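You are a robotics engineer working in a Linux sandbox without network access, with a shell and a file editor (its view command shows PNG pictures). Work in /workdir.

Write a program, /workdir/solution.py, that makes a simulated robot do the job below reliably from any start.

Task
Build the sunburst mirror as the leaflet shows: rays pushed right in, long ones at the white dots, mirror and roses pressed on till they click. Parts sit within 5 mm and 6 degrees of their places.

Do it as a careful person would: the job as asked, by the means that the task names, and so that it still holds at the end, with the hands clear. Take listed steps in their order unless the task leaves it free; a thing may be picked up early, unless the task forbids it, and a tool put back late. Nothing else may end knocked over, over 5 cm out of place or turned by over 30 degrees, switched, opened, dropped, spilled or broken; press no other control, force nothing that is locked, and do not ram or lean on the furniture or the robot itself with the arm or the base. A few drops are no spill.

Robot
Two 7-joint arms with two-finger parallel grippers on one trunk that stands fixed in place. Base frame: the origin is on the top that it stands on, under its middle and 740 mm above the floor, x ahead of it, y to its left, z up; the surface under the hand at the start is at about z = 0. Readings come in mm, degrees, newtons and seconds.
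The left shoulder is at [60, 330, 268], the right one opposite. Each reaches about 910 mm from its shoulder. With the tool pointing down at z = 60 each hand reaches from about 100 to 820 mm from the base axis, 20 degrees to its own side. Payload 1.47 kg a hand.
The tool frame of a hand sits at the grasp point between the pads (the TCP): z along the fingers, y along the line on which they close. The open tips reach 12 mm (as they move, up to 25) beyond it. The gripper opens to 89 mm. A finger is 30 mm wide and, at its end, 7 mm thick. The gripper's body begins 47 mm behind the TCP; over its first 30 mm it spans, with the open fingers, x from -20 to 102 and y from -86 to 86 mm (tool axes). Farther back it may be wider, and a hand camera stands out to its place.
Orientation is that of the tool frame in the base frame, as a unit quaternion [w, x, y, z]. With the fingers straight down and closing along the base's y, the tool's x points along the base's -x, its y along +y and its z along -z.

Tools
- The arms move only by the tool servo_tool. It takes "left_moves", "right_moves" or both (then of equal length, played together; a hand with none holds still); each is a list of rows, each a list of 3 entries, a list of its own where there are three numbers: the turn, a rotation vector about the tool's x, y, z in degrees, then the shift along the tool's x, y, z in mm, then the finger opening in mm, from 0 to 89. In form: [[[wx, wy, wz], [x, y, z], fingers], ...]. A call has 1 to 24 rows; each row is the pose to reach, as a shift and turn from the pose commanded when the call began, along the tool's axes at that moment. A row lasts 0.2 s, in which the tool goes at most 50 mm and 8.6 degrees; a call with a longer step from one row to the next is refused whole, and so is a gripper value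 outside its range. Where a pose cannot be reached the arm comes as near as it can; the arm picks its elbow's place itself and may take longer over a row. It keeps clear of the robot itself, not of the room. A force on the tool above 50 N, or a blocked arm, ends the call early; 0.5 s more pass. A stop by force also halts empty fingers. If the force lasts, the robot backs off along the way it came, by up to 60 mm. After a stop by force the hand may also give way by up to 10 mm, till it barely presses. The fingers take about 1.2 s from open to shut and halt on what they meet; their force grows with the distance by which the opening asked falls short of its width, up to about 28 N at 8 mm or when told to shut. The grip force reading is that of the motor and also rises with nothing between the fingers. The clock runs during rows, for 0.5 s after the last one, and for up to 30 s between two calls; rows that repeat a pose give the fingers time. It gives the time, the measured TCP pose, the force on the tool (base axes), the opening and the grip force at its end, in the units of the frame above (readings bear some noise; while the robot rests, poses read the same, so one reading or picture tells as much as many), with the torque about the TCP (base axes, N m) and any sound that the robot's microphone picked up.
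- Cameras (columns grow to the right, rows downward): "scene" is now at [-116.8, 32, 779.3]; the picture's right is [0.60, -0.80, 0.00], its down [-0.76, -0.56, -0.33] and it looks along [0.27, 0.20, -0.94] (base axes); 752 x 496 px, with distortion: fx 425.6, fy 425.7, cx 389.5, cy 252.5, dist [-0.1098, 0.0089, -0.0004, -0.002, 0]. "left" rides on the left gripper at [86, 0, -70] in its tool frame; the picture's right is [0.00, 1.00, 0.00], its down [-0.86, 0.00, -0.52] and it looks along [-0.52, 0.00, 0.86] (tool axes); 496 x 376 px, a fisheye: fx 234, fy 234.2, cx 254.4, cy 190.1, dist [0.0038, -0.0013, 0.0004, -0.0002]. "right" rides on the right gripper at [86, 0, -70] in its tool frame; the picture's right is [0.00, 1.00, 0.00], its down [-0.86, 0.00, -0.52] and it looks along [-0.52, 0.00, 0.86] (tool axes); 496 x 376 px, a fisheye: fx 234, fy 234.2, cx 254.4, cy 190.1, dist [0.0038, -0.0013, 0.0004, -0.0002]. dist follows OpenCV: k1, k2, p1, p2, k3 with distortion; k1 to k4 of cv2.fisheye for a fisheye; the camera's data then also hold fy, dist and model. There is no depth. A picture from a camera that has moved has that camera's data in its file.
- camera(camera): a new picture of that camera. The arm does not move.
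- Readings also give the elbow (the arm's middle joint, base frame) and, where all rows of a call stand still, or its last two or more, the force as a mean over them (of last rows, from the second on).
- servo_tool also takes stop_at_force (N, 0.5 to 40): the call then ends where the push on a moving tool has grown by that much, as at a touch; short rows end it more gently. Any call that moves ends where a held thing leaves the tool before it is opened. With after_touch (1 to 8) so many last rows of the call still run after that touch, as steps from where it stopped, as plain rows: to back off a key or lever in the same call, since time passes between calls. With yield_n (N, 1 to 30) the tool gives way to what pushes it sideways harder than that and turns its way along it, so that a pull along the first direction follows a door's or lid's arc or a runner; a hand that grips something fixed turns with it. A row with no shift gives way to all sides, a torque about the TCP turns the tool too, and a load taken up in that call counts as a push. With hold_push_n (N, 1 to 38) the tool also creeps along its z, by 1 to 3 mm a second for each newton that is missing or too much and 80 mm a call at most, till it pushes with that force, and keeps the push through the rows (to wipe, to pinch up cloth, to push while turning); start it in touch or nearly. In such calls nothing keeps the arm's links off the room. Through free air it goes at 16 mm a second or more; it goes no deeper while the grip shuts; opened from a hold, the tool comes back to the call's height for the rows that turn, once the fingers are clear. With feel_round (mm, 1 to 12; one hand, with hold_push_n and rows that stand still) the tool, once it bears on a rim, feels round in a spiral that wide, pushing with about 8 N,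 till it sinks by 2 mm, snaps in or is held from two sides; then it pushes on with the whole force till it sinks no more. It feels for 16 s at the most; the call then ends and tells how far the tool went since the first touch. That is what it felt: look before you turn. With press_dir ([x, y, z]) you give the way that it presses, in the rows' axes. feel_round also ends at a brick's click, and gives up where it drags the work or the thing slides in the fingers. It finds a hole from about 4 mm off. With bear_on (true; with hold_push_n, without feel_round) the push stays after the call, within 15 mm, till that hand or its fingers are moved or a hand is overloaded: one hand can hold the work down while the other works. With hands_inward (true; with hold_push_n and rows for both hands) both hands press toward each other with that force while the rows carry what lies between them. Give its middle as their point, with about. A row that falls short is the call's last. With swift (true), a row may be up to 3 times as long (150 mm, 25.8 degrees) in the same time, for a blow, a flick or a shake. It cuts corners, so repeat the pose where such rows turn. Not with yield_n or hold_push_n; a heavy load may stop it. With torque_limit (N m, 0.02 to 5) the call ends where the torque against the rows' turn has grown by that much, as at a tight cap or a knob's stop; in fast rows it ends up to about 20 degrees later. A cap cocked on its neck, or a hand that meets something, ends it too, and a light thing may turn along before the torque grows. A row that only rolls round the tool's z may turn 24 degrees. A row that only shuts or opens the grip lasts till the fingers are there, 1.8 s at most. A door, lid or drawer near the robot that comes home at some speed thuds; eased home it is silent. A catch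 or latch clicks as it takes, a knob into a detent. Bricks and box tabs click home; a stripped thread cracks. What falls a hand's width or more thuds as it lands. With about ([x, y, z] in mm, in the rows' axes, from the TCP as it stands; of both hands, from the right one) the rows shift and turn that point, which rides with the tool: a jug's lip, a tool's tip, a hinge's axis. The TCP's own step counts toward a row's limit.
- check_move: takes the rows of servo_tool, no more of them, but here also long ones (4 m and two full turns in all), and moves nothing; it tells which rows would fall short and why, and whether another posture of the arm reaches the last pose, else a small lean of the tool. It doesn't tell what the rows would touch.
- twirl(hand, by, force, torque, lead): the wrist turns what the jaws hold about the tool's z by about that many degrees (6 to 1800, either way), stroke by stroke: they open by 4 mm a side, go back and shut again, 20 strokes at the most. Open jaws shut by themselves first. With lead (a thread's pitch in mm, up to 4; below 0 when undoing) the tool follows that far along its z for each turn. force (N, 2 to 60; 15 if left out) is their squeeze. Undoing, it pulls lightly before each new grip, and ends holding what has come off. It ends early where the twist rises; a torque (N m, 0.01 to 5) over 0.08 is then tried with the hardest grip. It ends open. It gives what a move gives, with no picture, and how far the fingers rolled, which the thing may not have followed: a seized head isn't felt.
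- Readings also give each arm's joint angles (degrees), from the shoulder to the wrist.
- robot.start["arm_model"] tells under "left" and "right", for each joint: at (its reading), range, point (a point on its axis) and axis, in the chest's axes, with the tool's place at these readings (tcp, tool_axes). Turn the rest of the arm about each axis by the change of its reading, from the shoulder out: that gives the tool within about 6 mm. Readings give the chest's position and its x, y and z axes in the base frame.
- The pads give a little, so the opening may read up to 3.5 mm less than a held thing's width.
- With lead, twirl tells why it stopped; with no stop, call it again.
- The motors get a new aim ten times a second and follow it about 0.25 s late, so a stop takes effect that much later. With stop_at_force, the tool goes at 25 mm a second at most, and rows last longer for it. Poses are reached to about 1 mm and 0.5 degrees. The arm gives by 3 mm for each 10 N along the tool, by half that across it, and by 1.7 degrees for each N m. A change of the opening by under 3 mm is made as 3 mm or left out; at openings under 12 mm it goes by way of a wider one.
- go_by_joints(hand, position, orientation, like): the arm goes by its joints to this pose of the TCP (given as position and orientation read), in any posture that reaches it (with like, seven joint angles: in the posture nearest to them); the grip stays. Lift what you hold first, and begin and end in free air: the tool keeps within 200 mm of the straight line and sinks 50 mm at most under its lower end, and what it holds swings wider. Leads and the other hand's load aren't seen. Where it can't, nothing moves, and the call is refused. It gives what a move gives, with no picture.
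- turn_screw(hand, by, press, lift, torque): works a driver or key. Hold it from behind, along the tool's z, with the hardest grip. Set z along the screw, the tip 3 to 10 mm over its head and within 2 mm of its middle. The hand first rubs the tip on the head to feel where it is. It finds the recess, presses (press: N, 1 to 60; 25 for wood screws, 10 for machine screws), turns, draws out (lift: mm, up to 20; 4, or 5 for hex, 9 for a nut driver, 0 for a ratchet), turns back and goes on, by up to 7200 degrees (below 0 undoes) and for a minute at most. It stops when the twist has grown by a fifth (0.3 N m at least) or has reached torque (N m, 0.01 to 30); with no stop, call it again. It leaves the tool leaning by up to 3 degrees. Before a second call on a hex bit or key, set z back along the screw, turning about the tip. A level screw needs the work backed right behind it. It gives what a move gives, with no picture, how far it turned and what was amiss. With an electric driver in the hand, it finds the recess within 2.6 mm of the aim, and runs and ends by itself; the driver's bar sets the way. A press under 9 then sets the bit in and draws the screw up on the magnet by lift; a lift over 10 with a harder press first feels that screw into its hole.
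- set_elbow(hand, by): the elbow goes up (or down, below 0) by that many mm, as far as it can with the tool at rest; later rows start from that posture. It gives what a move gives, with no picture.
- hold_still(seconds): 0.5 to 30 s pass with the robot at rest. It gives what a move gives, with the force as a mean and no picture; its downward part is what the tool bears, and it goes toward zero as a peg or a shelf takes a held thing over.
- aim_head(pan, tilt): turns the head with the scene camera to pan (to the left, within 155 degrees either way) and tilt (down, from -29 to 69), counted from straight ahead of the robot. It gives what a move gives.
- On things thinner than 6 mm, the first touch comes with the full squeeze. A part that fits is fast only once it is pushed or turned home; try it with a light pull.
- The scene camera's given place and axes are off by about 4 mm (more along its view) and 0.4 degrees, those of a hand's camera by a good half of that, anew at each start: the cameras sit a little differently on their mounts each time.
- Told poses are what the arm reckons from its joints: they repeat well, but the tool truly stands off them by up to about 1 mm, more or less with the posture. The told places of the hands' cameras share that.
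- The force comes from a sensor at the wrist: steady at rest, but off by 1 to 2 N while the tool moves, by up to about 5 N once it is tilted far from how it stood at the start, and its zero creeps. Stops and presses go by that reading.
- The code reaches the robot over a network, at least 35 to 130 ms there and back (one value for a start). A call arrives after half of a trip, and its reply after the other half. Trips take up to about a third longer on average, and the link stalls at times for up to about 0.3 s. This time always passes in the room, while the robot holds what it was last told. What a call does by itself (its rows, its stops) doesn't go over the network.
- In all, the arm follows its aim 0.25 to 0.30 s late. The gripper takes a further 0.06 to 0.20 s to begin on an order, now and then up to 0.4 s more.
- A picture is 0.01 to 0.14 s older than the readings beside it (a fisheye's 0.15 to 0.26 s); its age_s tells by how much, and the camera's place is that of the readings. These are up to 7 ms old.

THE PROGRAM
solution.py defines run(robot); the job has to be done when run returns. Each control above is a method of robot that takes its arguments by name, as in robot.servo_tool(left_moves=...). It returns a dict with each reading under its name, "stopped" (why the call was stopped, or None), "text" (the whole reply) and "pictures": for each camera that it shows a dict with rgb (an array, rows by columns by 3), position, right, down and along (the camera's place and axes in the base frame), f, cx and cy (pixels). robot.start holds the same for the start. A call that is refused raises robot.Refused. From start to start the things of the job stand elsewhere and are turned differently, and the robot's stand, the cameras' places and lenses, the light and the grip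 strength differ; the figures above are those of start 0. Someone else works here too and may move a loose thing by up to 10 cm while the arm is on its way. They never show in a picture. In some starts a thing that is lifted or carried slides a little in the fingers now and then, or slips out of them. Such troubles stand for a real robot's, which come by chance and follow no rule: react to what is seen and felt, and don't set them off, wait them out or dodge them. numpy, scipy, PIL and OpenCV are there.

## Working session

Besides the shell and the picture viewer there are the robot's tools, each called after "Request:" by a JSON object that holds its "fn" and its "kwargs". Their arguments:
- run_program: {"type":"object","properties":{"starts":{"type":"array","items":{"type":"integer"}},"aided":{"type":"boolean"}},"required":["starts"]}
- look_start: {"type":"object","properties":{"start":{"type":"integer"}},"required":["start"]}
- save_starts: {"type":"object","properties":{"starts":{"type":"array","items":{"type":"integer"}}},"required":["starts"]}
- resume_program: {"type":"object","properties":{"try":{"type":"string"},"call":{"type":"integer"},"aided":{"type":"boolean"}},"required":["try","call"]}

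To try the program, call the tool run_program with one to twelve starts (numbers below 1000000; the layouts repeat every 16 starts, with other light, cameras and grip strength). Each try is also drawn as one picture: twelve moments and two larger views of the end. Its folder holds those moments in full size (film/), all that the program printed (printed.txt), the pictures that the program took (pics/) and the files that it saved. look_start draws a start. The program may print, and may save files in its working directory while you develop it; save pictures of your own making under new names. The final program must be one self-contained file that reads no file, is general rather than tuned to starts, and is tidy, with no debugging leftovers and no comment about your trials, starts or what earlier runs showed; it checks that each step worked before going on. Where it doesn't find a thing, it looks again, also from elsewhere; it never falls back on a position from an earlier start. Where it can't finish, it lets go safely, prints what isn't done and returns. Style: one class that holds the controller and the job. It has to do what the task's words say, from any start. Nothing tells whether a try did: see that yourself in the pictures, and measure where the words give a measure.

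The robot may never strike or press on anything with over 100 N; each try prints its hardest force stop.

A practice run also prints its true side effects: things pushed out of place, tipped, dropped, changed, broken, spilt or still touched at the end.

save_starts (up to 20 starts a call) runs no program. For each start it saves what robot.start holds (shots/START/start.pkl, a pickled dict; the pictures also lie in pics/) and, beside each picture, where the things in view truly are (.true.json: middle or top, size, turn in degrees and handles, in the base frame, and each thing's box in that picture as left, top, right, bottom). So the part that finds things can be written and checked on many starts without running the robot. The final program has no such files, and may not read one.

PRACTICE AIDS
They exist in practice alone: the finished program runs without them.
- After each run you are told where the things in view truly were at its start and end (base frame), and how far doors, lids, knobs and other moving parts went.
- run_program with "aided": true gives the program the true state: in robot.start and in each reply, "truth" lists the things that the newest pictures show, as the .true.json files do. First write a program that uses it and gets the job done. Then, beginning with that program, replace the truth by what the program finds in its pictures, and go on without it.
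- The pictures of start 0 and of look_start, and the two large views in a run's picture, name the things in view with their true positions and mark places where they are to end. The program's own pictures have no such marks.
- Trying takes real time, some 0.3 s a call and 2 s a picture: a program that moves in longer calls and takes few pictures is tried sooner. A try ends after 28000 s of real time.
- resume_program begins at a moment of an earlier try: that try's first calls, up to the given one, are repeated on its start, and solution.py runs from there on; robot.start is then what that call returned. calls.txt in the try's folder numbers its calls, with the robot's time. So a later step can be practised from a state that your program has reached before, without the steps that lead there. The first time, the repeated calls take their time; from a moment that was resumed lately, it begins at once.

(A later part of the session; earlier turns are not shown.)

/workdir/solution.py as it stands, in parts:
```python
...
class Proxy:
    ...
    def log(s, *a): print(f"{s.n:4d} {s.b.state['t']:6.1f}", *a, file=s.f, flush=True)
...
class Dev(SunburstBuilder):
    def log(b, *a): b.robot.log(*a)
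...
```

Request:
{"fn": "run_program", "kwargs": {"starts": [0,3,11,13], "aided": true}}

```text
start 0: the program ran to its end; ended at 793 s after 500 calls; force stops 1, the hardest at 50 N; side effects: none; picture: runs/016_start0/film.png
truly, at the start (base frame, mm): sunburst hub middle [214.0, 144.0, 16.0], turned 109.0 degrees; long rosebud ray middle [-37.0, 500.0, 18.0], turned 83.0 degrees; long rosebud ray middle [3.0, 495.0, 18.0], turned 83.0 degrees; long rosebud ray middle [42.0, 490.0, 18.0], turned 83.0 degrees; long rosebud ray middle [82.0, 485.0, 18.0], turned 83.0 degrees; long rosebud ray middle [122.0, 479.0, 18.0], turned 83.0 degrees; long rosebud ray middle [161.0, 474.0, 18.0], turned 83.0 degrees; short pearl ray middle [-26.0, -134.0, 18.0], turned -94.0 degrees; short pearl ray middle [14.0, -137.0, 18.0], turned -94.0 degrees; short pearl ray middle [54.0, -140.0, 18.0], turned -94.0 degrees; short pearl ray middle [94.0, -142.0, 18.0], turned -94.0 degrees; short pearl ray middle [134.0, -145.0, 18.0], turned -94.0 degrees; short pearl ray middle [173.0, -148.0, 18.0], turned -94.0 degrees; round gilt mirror middle [326.0, 4.0, 6.0], turned -79.0 degrees; pink paper rose middle [174.0, 307.0, 15.0], turned 54.0 degrees; pink paper rose middle [252.0, 427.0, 15.0], turned -115.0 degrees
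truly, at the end (base frame, mm): sunburst hub middle [348.0, 708.0, 16.0], turned -115.0 degrees; long rosebud ray middle [294.0, 595.0, 11.0], turned -115.0 degrees; long rosebud ray middle [472.0, 718.0, 11.0], turned 5.0 degrees; long rosebud ray middle [277.0, 811.0, 11.0], turned 124.0 degrees; long rosebud ray middle [377.0, 640.0, 26.0], turned 85.0 degrees; long rosebud ray middle [402.0, 820.0, 11.0], turned 64.0 degrees; long rosebud ray middle [420.0, 606.0, 11.0], turned -54.0 degrees; short pearl ray middle [-26.0, -134.0, 18.0], turned -94.0 degrees; short pearl ray middle [14.0, -137.0, 18.0], turned -94.0 degrees; short pearl ray middle [54.0, -140.0, 18.0], turned -94.0 degrees; short pearl ray middle [94.0, -142.0, 18.0], turned -94.0 degrees; short pearl ray middle [134.0, -145.0, 18.0], turned -94.0 degrees; short pearl ray middle [173.0, -148.0, 18.0], turned -94.0 degrees; round gilt mirror middle [326.0, 4.0, 6.0], turned -79.0 degrees; pink paper rose middle [174.0, 307.0, 15.0], turned 54.0 degrees; pink paper rose middle [252.0, 427.0, 15.0], turned -115.0 degrees
Looking again: the right arm did not get there.
Looking again: all ways of the left arm were refused.
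Looking again: all ways of the left arm were refused.
Looking again: all ways of the left arm were refused.
Not fitted: long at 300 degrees, short at 30 degrees, short at 90 degrees, short at 150 degrees, short at 210 degrees, short at 270 degrees, short at 330 degrees, mirror at 0 degrees, rose at 0 degrees, rose at 120 degrees, rose at 240 degrees.
calls 500 real 1005 cpu 59

start 3: the program ran to its end; ended at 1258 s after 754 calls; force stops 0; side effects: none; picture: runs/016_start3/film.png
truly, at the start (base frame, mm): sunburst hub middle [245.0, -122.0, 16.0], turned -167.0 degrees; long rosebud ray middle [-19.0, 165.0, 18.0], turned 95.0 degrees; long rosebud ray middle [21.0, 169.0, 18.0], turned 95.0 degrees; long rosebud ray middle [61.0, 172.0, 18.0], turned 95.0 degrees; long rosebud ray middle [101.0, 175.0, 18.0], turned 95.0 degrees; long rosebud ray middle [141.0, 179.0, 18.0], turned 95.0 degrees; long rosebud ray middle [181.0, 182.0, 18.0], turned 95.0 degrees; short pearl ray middle [-51.0, -548.0, 18.0], turned -85.0 degrees; short pearl ray middle [-11.0, -545.0, 18.0], turned -85.0 degrees; short pearl ray middle [29.0, -541.0, 18.0], turned -85.0 degrees; short pearl ray middle [69.0, -538.0, 18.0], turned -85.0 degrees; short pearl ray middle [109.0, -534.0, 18.0], turned -85.0 degrees; short pearl ray middle [148.0, -531.0, 18.0], turned -85.0 degrees; round gilt mirror middle [231.0, -359.0, 6.0], turned 73.0 degrees; pink paper rose middle [237.0, 53.0, 15.0], turned -105.0 degrees; pink paper rose middle [282.0, 129.0, 15.0], turned -170.0 degrees
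truly, at the end (base frame, mm): sunburst hub middle [177.0, -716.0, 16.0], turned 22.0 degrees; long rosebud ray middle [282.0, -794.0, 11.0], turned -36.0 degrees; long rosebud ray middle [192.0, -592.0, 11.0], turned 84.0 degrees; long rosebud ray middle [62.0, -766.0, 11.0], turned -156.0 degrees; long rosebud ray middle [78.0, -641.0, 11.0], turned 144.0 degrees; long rosebud ray middle [294.0, -667.0, 11.0], turned 23.0 degrees; long rosebud ray middle [160.0, -848.0, 8.0], turned -98.0 degrees; short pearl ray middle [-51.0, -543.0, 18.0], turned -86.0 degrees; short pearl ray middle [5.0, -554.0, 24.0], turned -136.0 degrees; short pearl ray middle [29.0, -538.0, 18.0], turned -86.0 degrees; short pearl ray middle [69.0, -536.0, 18.0], turned -86.0 degrees; short pearl ray middle [109.0, -533.0, 18.0], turned -86.0 degrees; short pearl ray middle [148.0, -530.0, 18.0], turned -86.0 degrees; round gilt mirror middle [231.0, -359.0, 6.0], turned 73.0 degrees; pink paper rose middle [237.0, 53.0, 15.0], turned -105.0 degrees; pink paper rose middle [282.0, 129.0, 15.0], turned -170.0 degrees
Not fitted: long at 0 degrees, long at 60 degrees, short at 30 degrees, short at 90 degrees, short at 150 degrees, short at 210 degrees, short at 270 degrees, short at 330 degrees, mirror at 0 degrees, rose at 0 degrees, rose at 120 degrees, rose at 240 degrees.
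calls 754 real 1776 cpu 71

start 11: the program ran to its end; ended at 1113 s after 674 calls; force stops 0; side effects: none; picture: runs/016_start11/film.png
truly, at the start (base frame, mm): sunburst hub middle [242.0, -332.0, 16.0], turned -101.0 degrees; long rosebud ray middle [297.0, -567.0, 18.0], turned -54.0 degrees; long rosebud ray middle [265.0, -590.0, 18.0], turned -54.0 degrees; long rosebud ray middle [232.0, -614.0, 18.0], turned -54.0 degrees; long rosebud ray middle [200.0, -638.0, 18.0], turned -54.0 degrees; long rosebud ray middle [168.0, -661.0, 18.0], turned -54.0 degrees; long rosebud ray middle [136.0, -685.0, 18.0], turned -54.0 degrees; short pearl ray middle [247.0, -97.0, 18.0], turned 94.0 degrees; short pearl ray middle [207.0, -100.0, 18.0], turned 94.0 degrees; short pearl ray middle [168.0, -102.0, 18.0], turned 94.0 degrees; short pearl ray middle [128.0, -105.0, 18.0], turned 94.0 degrees; short pearl ray middle [88.0, -108.0, 18.0], turned 94.0 degrees; short pearl ray middle [48.0, -111.0, 18.0], turned 94.0 degrees; round gilt mirror middle [-29.0, -187.0, 6.0], turned 75.0 degrees; pink paper rose middle [81.0, -449.0, 15.0], turned 114.0 degrees; pink paper rose middle [45.0, -572.0, 15.0], turned 2.0 degrees
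truly, at the end (base frame, mm): sunburst hub middle [-109.0, -848.0, 16.0], turned -119.0 degrees; long rosebud ray middle [-41.0, -957.0, 8.0], turned -57.0 degrees; long rosebud ray middle [-168.0, -959.0, 10.0], turned -117.0 degrees; long rosebud ray middle [-234.0, -850.0, 11.0], turned -179.0 degrees; long rosebud ray middle [-172.0, -739.0, 11.0], turned 119.0 degrees; long rosebud ray middle [-43.0, -731.0, 11.0], turned 60.0 degrees; long rosebud ray middle [17.0, -845.0, 11.0], turned 1.0 degrees; short pearl ray middle [-20.0, -754.0, 6.0], turned 53.0 degrees; short pearl ray middle [17.0, -803.0, 6.0], turned 31.0 degrees; short pearl ray middle [-18.0, -773.0, 6.0], turned 46.0 degrees; short pearl ray middle [-12.0, -788.0, 10.0], turned 32.0 degrees; short pearl ray middle [84.0, -108.0, 18.0], turned 94.0 degrees; short pearl ray middle [44.0, -110.0, 18.0], turned 94.0 degrees; round gilt mirror middle [-29.0, -187.0, 6.0], turned 75.0 degrees; pink paper rose middle [81.0, -449.0, 15.0], turned 114.0 degrees; pink paper rose middle [45.0, -572.0, 15.0], turned 2.0 degrees
Looking again: all ways of the right arm were refused.
Not fitted: long at 60 degrees, long at 300 degrees, short at 30 degrees, short at 90 degrees, short at 150 degrees, short at 210 degrees, short at 270 degrees, short at 330 degrees, mirror at 0 degrees, rose at 0 degrees, rose at 120 degrees, rose at 240 degrees.
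calls 674 real 1706 cpu 47

start 13: the program ran to its end; ended at 1832 s after 1112 calls; force stops 2, the hardest at 53 N; side effects: none; picture: runs/016_start13/film.png
truly, at the start (base frame, mm): sunburst hub middle [295.0, 155.0, 16.0], turned 66.0 degrees; long rosebud ray middle [341.0, -93.0, 18.0], turned -88.0 degrees; long rosebud ray middle [301.0, -95.0, 18.0], turned -88.0 degrees; long rosebud ray middle [261.0, -96.0, 18.0], turned -88.0 degrees; long rosebud ray middle [221.0, -98.0, 18.0], turned -88.0 degrees; long rosebud ray middle [181.0, -99.0, 18.0], turned -88.0 degrees; long rosebud ray middle [141.0, -100.0, 18.0], turned -88.0 degrees; short pearl ray middle [325.0, 669.0, 18.0], turned 115.0 degrees; short pearl ray middle [289.0, 653.0, 18.0], turned 115.0 degrees; short pearl ray middle [253.0, 636.0, 18.0], turned 115.0 degrees; short pearl ray middle [216.0, 619.0, 18.0], turned 115.0 degrees; short pearl ray middle [180.0, 602.0, 18.0], turned 115.0 degrees; short pearl ray middle [144.0, 586.0, 18.0], turned 115.0 degrees; round gilt mirror middle [79.0, 470.0, 6.0], turned -155.0 degrees; pink paper rose middle [78.0, 166.0, 15.0], turned -12.0 degrees; pink paper rose middle [6.0, 205.0, 15.0], turned 88.0 degrees
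truly, at the end (base frame, mm): sunburst hub middle [319.0, 165.0, 16.0], turned 53.0 degrees; long rosebud ray middle [269.0, 281.0, 11.0], turned 114.0 degrees; long rosebud ray middle [393.0, 265.0, 11.0], turned 54.0 degrees; long rosebud ray middle [195.0, 181.0, 11.0], turned 172.0 degrees; long rosebud ray middle [241.0, 67.0, 11.0], turned -129.0 degrees; long rosebud ray middle [364.0, 48.0, 11.0], turned -69.0 degrees; long rosebud ray middle [442.0, 146.0, 4.0], turned -9.0 degrees; short pearl ray middle [321.0, 667.0, 18.0], turned 115.0 degrees; short pearl ray middle [285.0, 650.0, 18.0], turned 115.0 degrees; short pearl ray middle [248.0, 634.0, 18.0], turned 115.0 degrees; short pearl ray middle [207.0, 120.0, 6.0], turned -158.0 degrees; short pearl ray middle [240.0, 224.0, 11.0], turned 143.0 degrees; short pearl ray middle [330.0, 262.0, 10.0], turned 84.0 degrees; round gilt mirror middle [79.0, 470.0, 6.0], turned -155.0 degrees; pink paper rose middle [78.0, 166.0, 15.0], turned -12.0 degrees; pink paper rose middle [6.0, 205.0, 15.0], turned 88.0 degrees
Looking again: a part (long) was not found.
Looking again: a part (long) was not found.
Looking again: a part (long) was not found.
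Looking again: the left arm did not get there.
Looking again: the left arm did not get there.
Not fitted: long at 120 degrees, long at 300 degrees, short at 90 degrees, short at 150 degrees, short at 210 degrees, short at 270 degrees, short at 330 degrees, mirror at 0 degrees, rose at 0 degrees, rose at 120 degrees, rose at 240 degrees.
calls 1112 real 2560 cpu 127
```

```bash
cd /workdir && cat > dev/lg.sh <<'E'
#!/bin/bash
# lg.sh run from to [grep -v pattern]
awk -v a=$2 -v b=$3 '$1>=a && $1<=b' /workdir/runs/$1/log.txt | grep -av -E "${4:-ZZZ}" | cut -c1-4,12-230 | sed 's/feel \[[^]]*\]/feel/; s/  */ /g; s/\[ /[/g; s/ \]/]/g; s/ z16.0 tilt0//'
E
chmod +x dev/lg.sh; dev/lg.sh 016_start0 0 500 'feel|grip|posture|inhand|  hub|REFUSED|part |sits' | cut -c1-170; grep -a REFUSED runs/016_start0/log.txt | head -3 | cut -c1-4,75-
```

```text
 0 explore
 4 !! go_by_joints stopped (right hand): the force on the tool passed its limit at 50 N (the readings are from after the stop); t []
 4 explore
 39 scene [270. 196. 0.] [362. 704.] [407. 204. 0.] 0 [(array([493.4, -379.2, 0.]), np.float64(56.367063566611286))] ['long', 'short'] llllllssssssmrrr
 50 calib left [-0.43, 2.52, 1.06, -0.27, 0.09, 0.04]
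 64 calib right [0.12, 0.02, 4.93, -0.31, 0.12, 0.09]
 64 take hub left [213.4 143.7 0.] [165, 0, 0, 0] 27
 76 lay hub left [348. 708. 0.] 8
 83 FIT long 0
 83 take long left [-40.5 502. 15.] [0, 0, 0, 0] 59
 108 touch 0.52
 137 inspect l0:-0.2(-0.2,11)
 137 FIT long 60
 137 take long left [165.4 474. 15.] [0, 30, 10, 0] 53
 145 lay long left [36. 684. 7.2] 6
 151 take long left [36. 684. 7.2] [0, 0, 0, 0] 7
 168 touch 0.06
 181 inspect l0:1.0(0.7,11) l60:-0.6(0.4,11)
 181 FIT long 120
 181 take long left [-0.8 496.1 15.] [0, 0, 20, 0] 55
 200 touch 0.74
 219 inspect l0:1.0(-0.2,11) l60:0.6(-1.0,11) l120:1.1(1.0,11)
 219 FIT long 180
 219 take long left [123.6 482. 15.] [180, 0, 0, 0] 57
 234 TROUBLE all ways of the left arm were refused
 235 lay long left [51.9 748. 7.2] 4
 243 !! servo_tool stopped in row 16 (left hand): the force on the tool changed by as much as was asked; the commanded pose now l []
 245 explore
 282 inspect l0:-0.3(-0.2,11) l60:0.4(-1.0,11) l120:1.0(1.0,11) l180:EMPTY l240:EMPTY l300:EMPTY s30:EMPTY s90:EMPTY s150:EMPTY s210:EMPTY s270:EMPTY s330:EMPTY m0:EMPTY 
 282 scene [268. 196. 0.] [360. 704.] [407. 216. 0.] 0 [(array([491.2, -377.4, 0.]), np.float64(55.0))] ['long', 'short'] lllssssssmrrr
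 282 FIT long 180
 282 take long left [122.7 844.6 15.] [0, 0, 0, 0] 5
 285 take long left [124.1 847. 7.2] [0, 0, 0, 0] 3
 301 touch 0.5
 322 inspect l0:-0.3(0.3,11) l60:0.4(0.4,11) l120:2.3(2.0,11) l180:-0.6(-0.2,11)
 322 PUSH long 120 2.3073085537949423
 335 inspect l0:-0.3(0.3,11) l60:1.1(0.9,11) l120:-0.6(0.9,11) l180:0.4(-0.2,11)
 335 FIT long 240
 335 take long left [45.6 486. 15.] [180, 0, 0, 0] 63
 350 TROUBLE all ways of the left arm were refused
 351 lay long left [20. 732.1 7.2] 12
 360 explore
 397 inspect l0:-0.4(0.3,11) l60:1.1(0.9,11) l120:-0.3(0.9,11) l180:0.9(-0.2,11) l240:EMPTY l300:EMPTY s30:EMPTY s90:EMPTY s150:EMPTY s210:EMPTY s270:EMPTY s330:EMPTY m0:
 397 scene [268. 194. 0.] [360. 702.] [405. 200. 0.] 0 [(array([489. , -376.7, 0.]), np.float64(55.0))] ['long', 'short'] llssssssmrrr
 397 FIT long 240
 397 take long left [21.1 730.4 15.] [0, 0, 0, 0] 4
 400 take long left [21.5 728.3 7.2] [0, 0, 0, 0] 1
 416 touch -0.17
 435 inspect l0:-0.4(0.7,11) l60:1.1(0.4,11) l120:-0.3(-0.1,11) l180:0.8(-0.2,11) l240:0.4(0.6,11)
 435 FIT long 300
 435 take long left [87.8 482. 15.] [180, 0, 0, 0] 64
 449 TROUBLE all ways of the left arm were refused
 450 lay long left [68. 764. 7.2] 6
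 458 !! servo_tool stopped in row 17 (left hand): the force on the tool changed by as much as was asked; the commanded pose now l []
 460 explore
 498 inspect l0:-0.0(0.7,11) l60:1.0(0.4,11) l120:-0.5(-0.1,11) l180:0.7(-0.2,11) l240:0.6(0.6,11) l300:EMPTY s30:EMPTY s90:EMPTY s150:EMPTY s210:EMPTY s270:EMPTY s330:EM
 498 scene [268. 196. 0.] [360. 704.] [407. 216. 0.] 0 [(array([490.4, -376.4, 0.]), np.float64(55.0))] ['long', 'short'] lssssssmrrr
 498 FIT long 300
  95356794431422678, -12.559082709105166, -54.13587189648341, 145.21938605613263, 48.379270238880274, -1.5023814457013778, 51.166897716230814] [-10.9 -22.6 -54.5 156.3 111.3 -43.4  40.9]
  96179760551807036, -21.83554865418971, -100.61932986449114, 141.66375832580312, 30.390269805353828, -1.1589867912708662, 55.20283655516136] [-10.9 -22.6 -54.5 156.3 111.3 -43.4  40.9]
  97435090881450137, -23.999434365560123, -78.00821676476993, 149.46138377193066, 7.083638720135216, 18.578738990904682, 45.940031542535976] [-10.9 -22.6 -54.5 156.3 111.3 -43.4  40.9]
```

```bash
cd /workdir && ls && wc -l src/* && cat src/00_head.py src/10_geometry.py
```

```text
dev
lst.py
pics
runs
shots
solution.py
src
start0
   74 src/00_head.py
  241 src/10_geometry.py
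  435 src/20_vision.py
  809 src/30_class.py
 1559 total
"""Builds the sunburst mirror: six long rays, six short rays, the mirror, then three roses.

The table is surveyed with all three cameras, the hub is carried to a place where the whole star
fits, and each part is then found again close up, fitted and checked. Lengths are in mm and angles
in degrees, in the base frame unless said otherwise.
"""
from types import SimpleNamespace as Record

import cv2
import numpy as np
from scipy import ndimage
from scipy.optimize import least_squares
from scipy.sparse.csgraph import dijkstra
from scipy.spatial.transform import Rotation

HANDS = ("left", "right")
UP = np.array([0.0, 0.0, 1.0])

# The kit.
HUB_RADIUS, HUB_TOP = 66.0, 22.5
DOT_RING, DOT_Z = 60.0, 23.0
PEG_RING, PEG_TOP = 48.0, 33.0
HOLE_Z, HOLE_BOTTOM = 12.3, 44.0
ROD_RADIUS, RACK_Z, RACK_PITCH = 4.0, 18.0, 40.0
RAYS = {
    "long": Record(length=161.0, rod=136.0, head_at=149.0, head_radius=10.0, grip_at=82.0,
                   rails=(37.0, 121.0), colour="pink", width=8.0, opening=26, closing=0),
    "short": Record(length=106.0, rod=89.0, head_at=98.0, head_radius=8.0, grip_at=54.0,
                    rails=(25.0, 81.0), colour="white", width=8.0, opening=26, closing=0),
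}
ROUND = {
    "hub": Record(radius=HUB_RADIUS, height=PEG_TOP, waist=24.5, grip_z=46.5, ground=21.5, width=10.0, opening=36, closing=0),
    "mirror": Record(radius=29.0, height=11.0, waist=6.0, grip_z=25.0, ground=1.0, width=57.6, opening=72, closing=0,
                     pressing=44, hardest=38),
    "rose": Record(radius=16.5, height=29.0, waist=20.0, grip_z=27.0, ground=1.0, width=31.5, opening=48, closing=28,
                   pressing=0, hardest=17),
}
KIT = {**RAYS, **ROUND}
STAGES = ("long", "short", "mirror", "rose")
LEAFLET = Record(width=436.0, depth=210.0, ridge=142.0, height=275.0)

# The robot. Link shapes are those of the right arm; the left arm is its mirror image.
SHOULDER = {"left": np.array([60.0, 330.0, 268.0]), "right": np.array([60.0, -330.0, 268.0])}
JOINT_SIGN = {"left": np.array([-1.0, 1, -1, 1, -1, 1, -1]), "right": np.ones(7)}
JOINT_LOW = np.array([-175.0, -116, -175, -3, -175, -95, -175])
JOINT_HIGH = np.array([175.0, 118, 175, 181, 175, 178, 175])
JOINT_OFFSET = np.array([[0, 0, 0], [0, 0, 0], [0, 0, 293], [52.5, 0, 0], [-77.5, 0, 342.5],
                         [0, 0, 0], [-76, 0, 97.0]])
FLANGE_TO_TCP, FINGER_TIP = 150.0, 25.0
LINK_CAPSULES = [
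    (0, (0, 0, -250), (0, 0, 0), 48), (0, (0, 30, 0), (0, 50, 0), 48),
    (1, (0, 85, 0), (0, 85, 110), 40), (1, (0, 55, 115), (0, 0, 125), 44),
    (1, (0, 0, 160), (0, 0, 200), 44), (2, (20, 20, -50), (45, 40, -10), 42),
    (2, (52, 0, 0), (52, -65, 0), 42), (3, (-25, -65, 30), (-77, -65, 90), 38),
    (3, (-77, 0, 100), (-77, 0, 180), 44), (4, (0, -5, -135), (0, -15, -100), 40),
    (4, (0, -60, -80), (0, -60, 0), 34), (5, (0, -10, 0), (0, 20, 0), 42),
    (5, (-76, 0, -5), (-76, 0, 70), 42), (6, (0, 0, -135), (0, 0, -95), 38),
    (6, (0, -28, -72), (0, 28, -72), 30), (6, (50, 0, -82), (88, 0, -76), 22),
    (6, (-42, 0, -92), (-42, 0, -92), 25),
]
MAST_CAPSULES = [((0, 0, 0), (0, 0, 20), 52), ((-75, 0, 70), (60, 0, 70), 30),
                 ((0, 0, 80), (-100, 0, 750), 28), ((-110, 0, 780), (-110, 0, 820), 75)]
SURVEYING = np.array([0.0, -30, 0, 115, 0, 89, 0])
PARKED = np.array([-90.0, -5, 0, 95, 0, 90, 0])
CAMERA_AT = np.array([86.0, 0, -70])
ARM_GIVE, GRIP_GIVE = 0.25, 0.3  # mm for each newton: the arm sideways, a held ray at its tip

# The way of working.
SAFE_Z = 60.0  # all that lies on the table is lower
OVERSHOOT = 0.4  # a ray is pushed this much past the bottom of its hole
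ENTRY = 4.5  # so far a firmly held ray goes into the funnel of its hole
LIGHT_GRIP = 1.8  # newtons; a ray slid in with a firmer grip shoves the loose hub away
MOST_GAP = 2.2  # a ray that stands out farther is pushed again
PATIENCE = 14  # steps in a row that may pass without another part getting home


# ---------------------------------------------------------------- geometry

def norm(vectors):
    return np.linalg.norm(vectors, axis=-1)


def wrap(angle, period=360.0):
    return (angle + period / 2) % period - period / 2


def heading(yaw):
    """Level unit vectors at these angles."""
    yaw = np.radians(yaw)
    return np.stack([np.cos(yaw), np.sin(yaw), np.zeros_like(yaw)], -1)


def yaw_of(vector):
    return np.degrees(np.arctan2(vector[..., 1], vector[..., 0]))


def at_height(point, z):
    return np.array([point[0], point[1], z], float)


def turn(axis, angle):
    """Rotation matrices about x (0), y (1) or z (2), for any array of angles."""
    angle = np.radians(angle)
    i, j = (axis + 1) % 3, (axis + 2) % 3
    matrix = np.zeros(np.shape(angle) + (3, 3))
    matrix[..., axis, axis] = 1
    matrix[..., i, i] = matrix[..., j, j] = np.cos(angle)
    matrix[..., j, i] = np.sin(angle)
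    matrix[..., i, j] = -matrix[..., j, i]
    return matrix


def tool_down(yaw, pitch=0.0, roll=0.0):
    """Tool axes with the fingers down and the camera's side toward yaw, then leaned."""
    return turn(2, yaw) @ turn(0, 180.0) @ turn(1, pitch) @ turn(0, roll)


def segment_distance(points, start, end):
    along = np.subtract(end, start)
    offset = points - start
    share = np.clip(offset @ along / max(along @ along, 1e-9), 0, 1)
    return norm(offset - share[..., None] * along)


def forward_kinematics(hand, joints):
    """Origins and axes of the seven links for each row of joint angles; the last is the tool."""
    angles = np.atleast_2d(joints) * JOINT_SIGN[hand]
    origin, axes = np.tile(SHOULDER[hand], (len(angles), 1)), np.eye(3)
    origins, frames = [], []
    for j in range(7):
        origin = origin + axes @ JOINT_OFFSET[j]
        axes = axes @ turn(1 if j % 2 else 2, angles[:, j])
        origins.append(origin)
        frames.append(axes)
    origins[-1] = origin + FLANGE_TO_TCP * axes[:, :, 2]
    frames[-1] = axes * [-1, -1, 1]
    return np.stack(origins, 1), np.stack(frames, 1)


def inverse_kinematics(hand, position, axes):
    """All postures that put the tool at this pose, for a sweep of the last joint."""
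    q7 = np.arange(-162.0, 163, 6)
    wrist_axes = (axes * [-1, -1, 1]) @ turn(2, -q7)
    wrist = position - FLANGE_TO_TCP * axes[:, 2] - wrist_axes @ JOINT_OFFSET[6]
    back = np.einsum("nji,nj->ni", wrist_axes, SHOULDER[hand] - wrist)
    upper, fore = JOINT_OFFSET[2] + JOINT_OFFSET[3], JOINT_OFFSET[4]
    straight = np.arctan2(upper[0], upper[2]) - np.arctan2(fore[0], fore[2])
    found = []
    with np.errstate(invalid="ignore"):
        bend = (norm(back) ** 2 - upper @ upper - fore @ fore) / (2 * norm(upper) * norm(fore))
        q4 = np.degrees(np.arccos(bend) + straight)
        arm = turn(1, -q4) @ -upper - fore
        spread = np.arccos(arm[:, 2] / np.hypot(back[:, 0], back[:, 2]))
        for wrist_side in (1, -1):
            q6 = np.degrees(np.arctan2(-back[:, 0], back[:, 2]) + wrist_side * spread)
            q5 = -yaw_of(np.einsum("nij,nj->ni", turn(1, q6), back) * np.sign(arm[:, :1]))
            top = wrist_axes @ turn(1, -q6) @ turn(2, -q5) @ turn(1, -q4)
            for side in (1, -1):
                q1, q3 = yaw_of(side * top[:, :, 2]), yaw_of(side * top[:, 2] * [-1, 1, 0])
                q2 = side * np.degrees(np.arccos(top[:, 2, 2]))
                found.append(np.stack([q1, q2, q3, q4, q5, q6, q7], 1))
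        joints = wrap(np.concatenate(found) * JOINT_SIGN[hand])
        return joints[joint_room(joints) > 0]


def joint_room(joints):
    """Degrees to spare before a joint comes near its end or the elbow near straight."""
    room = np.minimum(joints - JOINT_LOW, JOINT_HIGH - joints).min(-1) - 8
    return np.minimum(room, 2 * (joints[..., 3] - 40))


def follow(hand, joints, position, axes):
    """The postures in which a short straight tool move ends: the least change of the joints."""
    for _ in range(2):
        origins, frames = forward_kinematics(hand, joints)
        spin = np.stack([frames[:, j, :, 1 if j % 2 else 2] for j in range(7)], 1)
        spin = spin * JOINT_SIGN[hand][:, None]
        rates = np.concatenate([np.cross(spin, origins[:, -1:] - origins), 200 * spin], 2)
        twist = Rotation.from_matrix(axes @ frames[:, -1].transpose(0, 2, 1)).as_rotvec()
        error = np.concatenate([position - origins[:, -1], 200 * twist], 1)[..., None]
        step = rates @ np.linalg.solve(rates.transpose(0, 2, 1) @ rates + 9 * np.eye(6), error)
        joints = joints + np.degrees(step[..., 0])
    return joints


def capsule_balls(start, end, radius):
    count = int(np.ceil(norm(np.subtract(end, start)) / 43)) + 1
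    return [(*centre, radius) for centre in np.linspace(start, end, count)]


def arm_balls(hand, opening, load=()):
    """Balls that fill an arm and its load, each with its link and the gaps it is to keep."""
    half, drawn = opening / 2, FINGER_TIP - finger_reach(opening)
    fingers = [(0, side * (half + y), z, 17) for side in (1, -1) for y, z in ((-4, 8 - drawn), (4, -22 - drawn), (26, -54))]
    rows = [(link, *ball, 22 if link < 4 else 12, 25) for link, *capsule in LINK_CAPSULES for ball in capsule_balls(*capsule)]
    rows += [(6, *ball, 3, 16) for ball in fingers] + [(6, *ball, 0, 0) for ball in load]
    rows = np.array(rows)
    return Record(link=rows[:, 0].astype(int), centre=rows[:, 1:4] * np.where(rows[:, :1] < 6, [1, JOINT_SIGN[hand][0], 1], 1),
                  radius=rows[:, 4], gap=rows[:, 5], own_gap=rows[:, 6])


def place_balls(hand, joints, balls):
    origins, frames = forward_kinematics(hand, joints)
    return origins[:, balls.link] + np.einsum("nbij,bj->nbi", frames[:, balls.link], balls.centre)


def all_distances(first, second):
    """Distances between each of the first points and each of the second."""
    square = (first ** 2).sum(-1)[..., None] + (second ** 2).sum(-1)[..., None, :]
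    return np.sqrt(np.abs(square - 2 * first @ np.swapaxes(second, -1, -2)))


def finger_reach(opening):
    """How far the finger tips stand beyond the TCP; they draw back as they open."""
    return np.interp(opening, [0, 40, 58, 75, 89], [FINGER_TIP, FINGER_TIP, 23.5, 19.5, 13])


def finger_balls(opening):
    """Balls (x, y, z, radius in the tool frame) that fill the two fingers."""
    half, tip = opening / 2, finger_reach(opening)
    balls = [(x, half + 3.5, tip - 4, 4) for x in (-11.5, -4, 4, 11.5)]
    balls += [(x, half + 6, tip - 23, 6.5) for x in (-9, 0, 9)]
    balls += [(x, half + 8, tip - 45, 10) for x in (-6, 6)] + [(0, half + 26, -54, 18)]
    return np.concatenate([balls, np.multiply(balls, [1, -1, 1, 1])])


def leaflet_distance(leaflet, points):
    """Distance from the tent-shaped leaflet, below zero inside it."""
    back, side, z = np.moveaxis((points - leaflet.foot) @ turn(2, leaflet.yaw), -1, 0)
    rear = LEAFLET.depth - LEAFLET.ridge
    faces = np.max([(LEAFLET.ridge * z - LEAFLET.height * back) / np.hypot(LEAFLET.ridge, LEAFLET.height),
                    (rear * z + LEAFLET.height * (back - LEAFLET.depth)) / np.hypot(rear, LEAFLET.height),
                    z - LEAFLET.height], 0)
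    ends = np.abs(side) - LEAFLET.width / 2
    return np.where(np.minimum(faces, ends) > 0, np.hypot(faces, ends), np.maximum(faces, ends))


def table_inset(table, points):
    """How far points lie inside the table's edges, below zero beyond them."""
    local = ((points - table.centre) @ turn(2, table.yaw))[..., :2]
    return (table.half - np.abs(local)).min(-1)


def outline(part):
    """A part as upright slabs with round ends: (start, end, radius, top), in the plane."""
    if part.kind in ROUND:
        shape, centre = ROUND[part.kind], part.at[:2]
        return [(centre, centre, shape.radius, HUB_TOP if part.kind == "hub" else part.at[2] + shape.height)]
    ray = RAYS[part.kind]
    head = part.at + ray.head_at * part.axis
    return [(part.at[:2], head[:2], ROD_RADIUS, head[2] + ROD_RADIUS),
            (head[:2], head[:2], ray.head_radius + 1, head[2] + ray.head_radius)]


def slab_distance(slabs, points):
    """Distance in the plane from the nearest slab."""
    distance = np.full(points.shape[:-1], 1000.0)
    for start, end, radius, _ in slabs:
        distance = np.minimum(distance, segment_distance(points[..., :2], start, end) - radius)
    return distance


def finger_gap(slabs, position, axes, opening):
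    """The least distance between the fingers and any slab."""
    balls = finger_balls(opening)
    centres = position + balls[:, :3] @ axes.T
    return min([(np.maximum(segment_distance(centres[:, :2], start, end) - radius, centres[:, 2] - top) - balls[:, 3]).min()
                for start, end, radius, top in slabs if segment_distance(position[:2], start, end) < radius + 90], default=50)


def middle_of(part):
    return part.at + part.axis * RAYS[part.kind].length / 2 if part.kind in RAYS else part.at


def part_balls(part):
    """Balls (x, y, z, radius) that fill a part."""
    if part.kind in RAYS:
        ray = RAYS[part.kind]
        rod = [(*(part.at + along * part.axis), 6) for along in np.linspace(5, ray.rod - 15, 5)]
        return np.array(rod + [(*(part.at + ray.head_at * part.axis), ray.head_radius + 2)])
    if part.kind == "rose":
        return np.array([(*(part.at + 16 * UP), 17)])
    rim = ROUND[part.kind].radius - 9
    return np.array([(*(part.at + 10 * UP + rim * way), 10) for way in heading(np.arange(0, 360, 30 if rim > 30 else 60))])


def grasp_styles(kind):
    """Ways to hold a part. Only plain ones serve for fitting it; those of one family hold it alike."""
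    if kind in RAYS:
        styles = [Record(spin=spin, pitch=pitch, roll=roll, slide=slide, family=spin, plain=not (pitch or slide),
                         cost=spin / 180 * 10 + abs(roll) * 0.9 + abs(pitch) * 0.6 + abs(slide) * 0.6)
                  for spin in (0, 180) for pitch in (0, 15, -15, 30, -30) for roll in (0, 10, -10, 20, -20)
                  for slide in (0, 25, -25) if not (slide and roll)]
    else:
        styles = [Record(spin=spin, pitch=pitch, roll=0, slide=0, family=spin % 60 if kind == "hub" else 0,
                         plain=not pitch, cost=abs(pitch) * 0.7)
                  for spin in range(0, 360, 15 if kind == "hub" else 30) for pitch in (0, 14, -14, 28, -28)]
    return sorted(styles, key=lambda style: style.cost)


def grasp_pose(part, style):
    """The tool's position and axes for holding a part in this style, with the finger tips off the ground."""
    if part.kind in RAYS:
        forward = part.axis * (1 if style.spin else -1)
        axes = tool_down(yaw_of(forward), np.degrees(np.arcsin(forward[2])), style.roll) @ turn(1, style.pitch)
        contact = part.at + (RAYS[part.kind].grip_at + style.slide) * part.axis
        depth, ground, opening = FINGER_TIP - 8, 1.0, 18
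    else:
        shape = ROUND[part.kind]
        axes = tool_down(part.yaw + style.spin, style.pitch)
        contact = part.at + shape.waist * UP + 7 * np.sign(style.pitch) * axes[:, 0]
        depth, ground, opening = shape.grip_z - shape.waist, part.at[2] + shape.ground, shape.width
    lowest = (finger_reach(opening) - depth) * -axes[2, 2] + 15 * abs(axes[2, 0]) + (opening / 2 + 7) * abs(axes[2, 1])
    depth += max(ground - (contact[2] - lowest), 0) / -axes[2, 2]
    return (contact - depth * axes[:, 2], axes) if depth <= finger_reach(opening) - 2.5 * (part.kind in RAYS) else None
```

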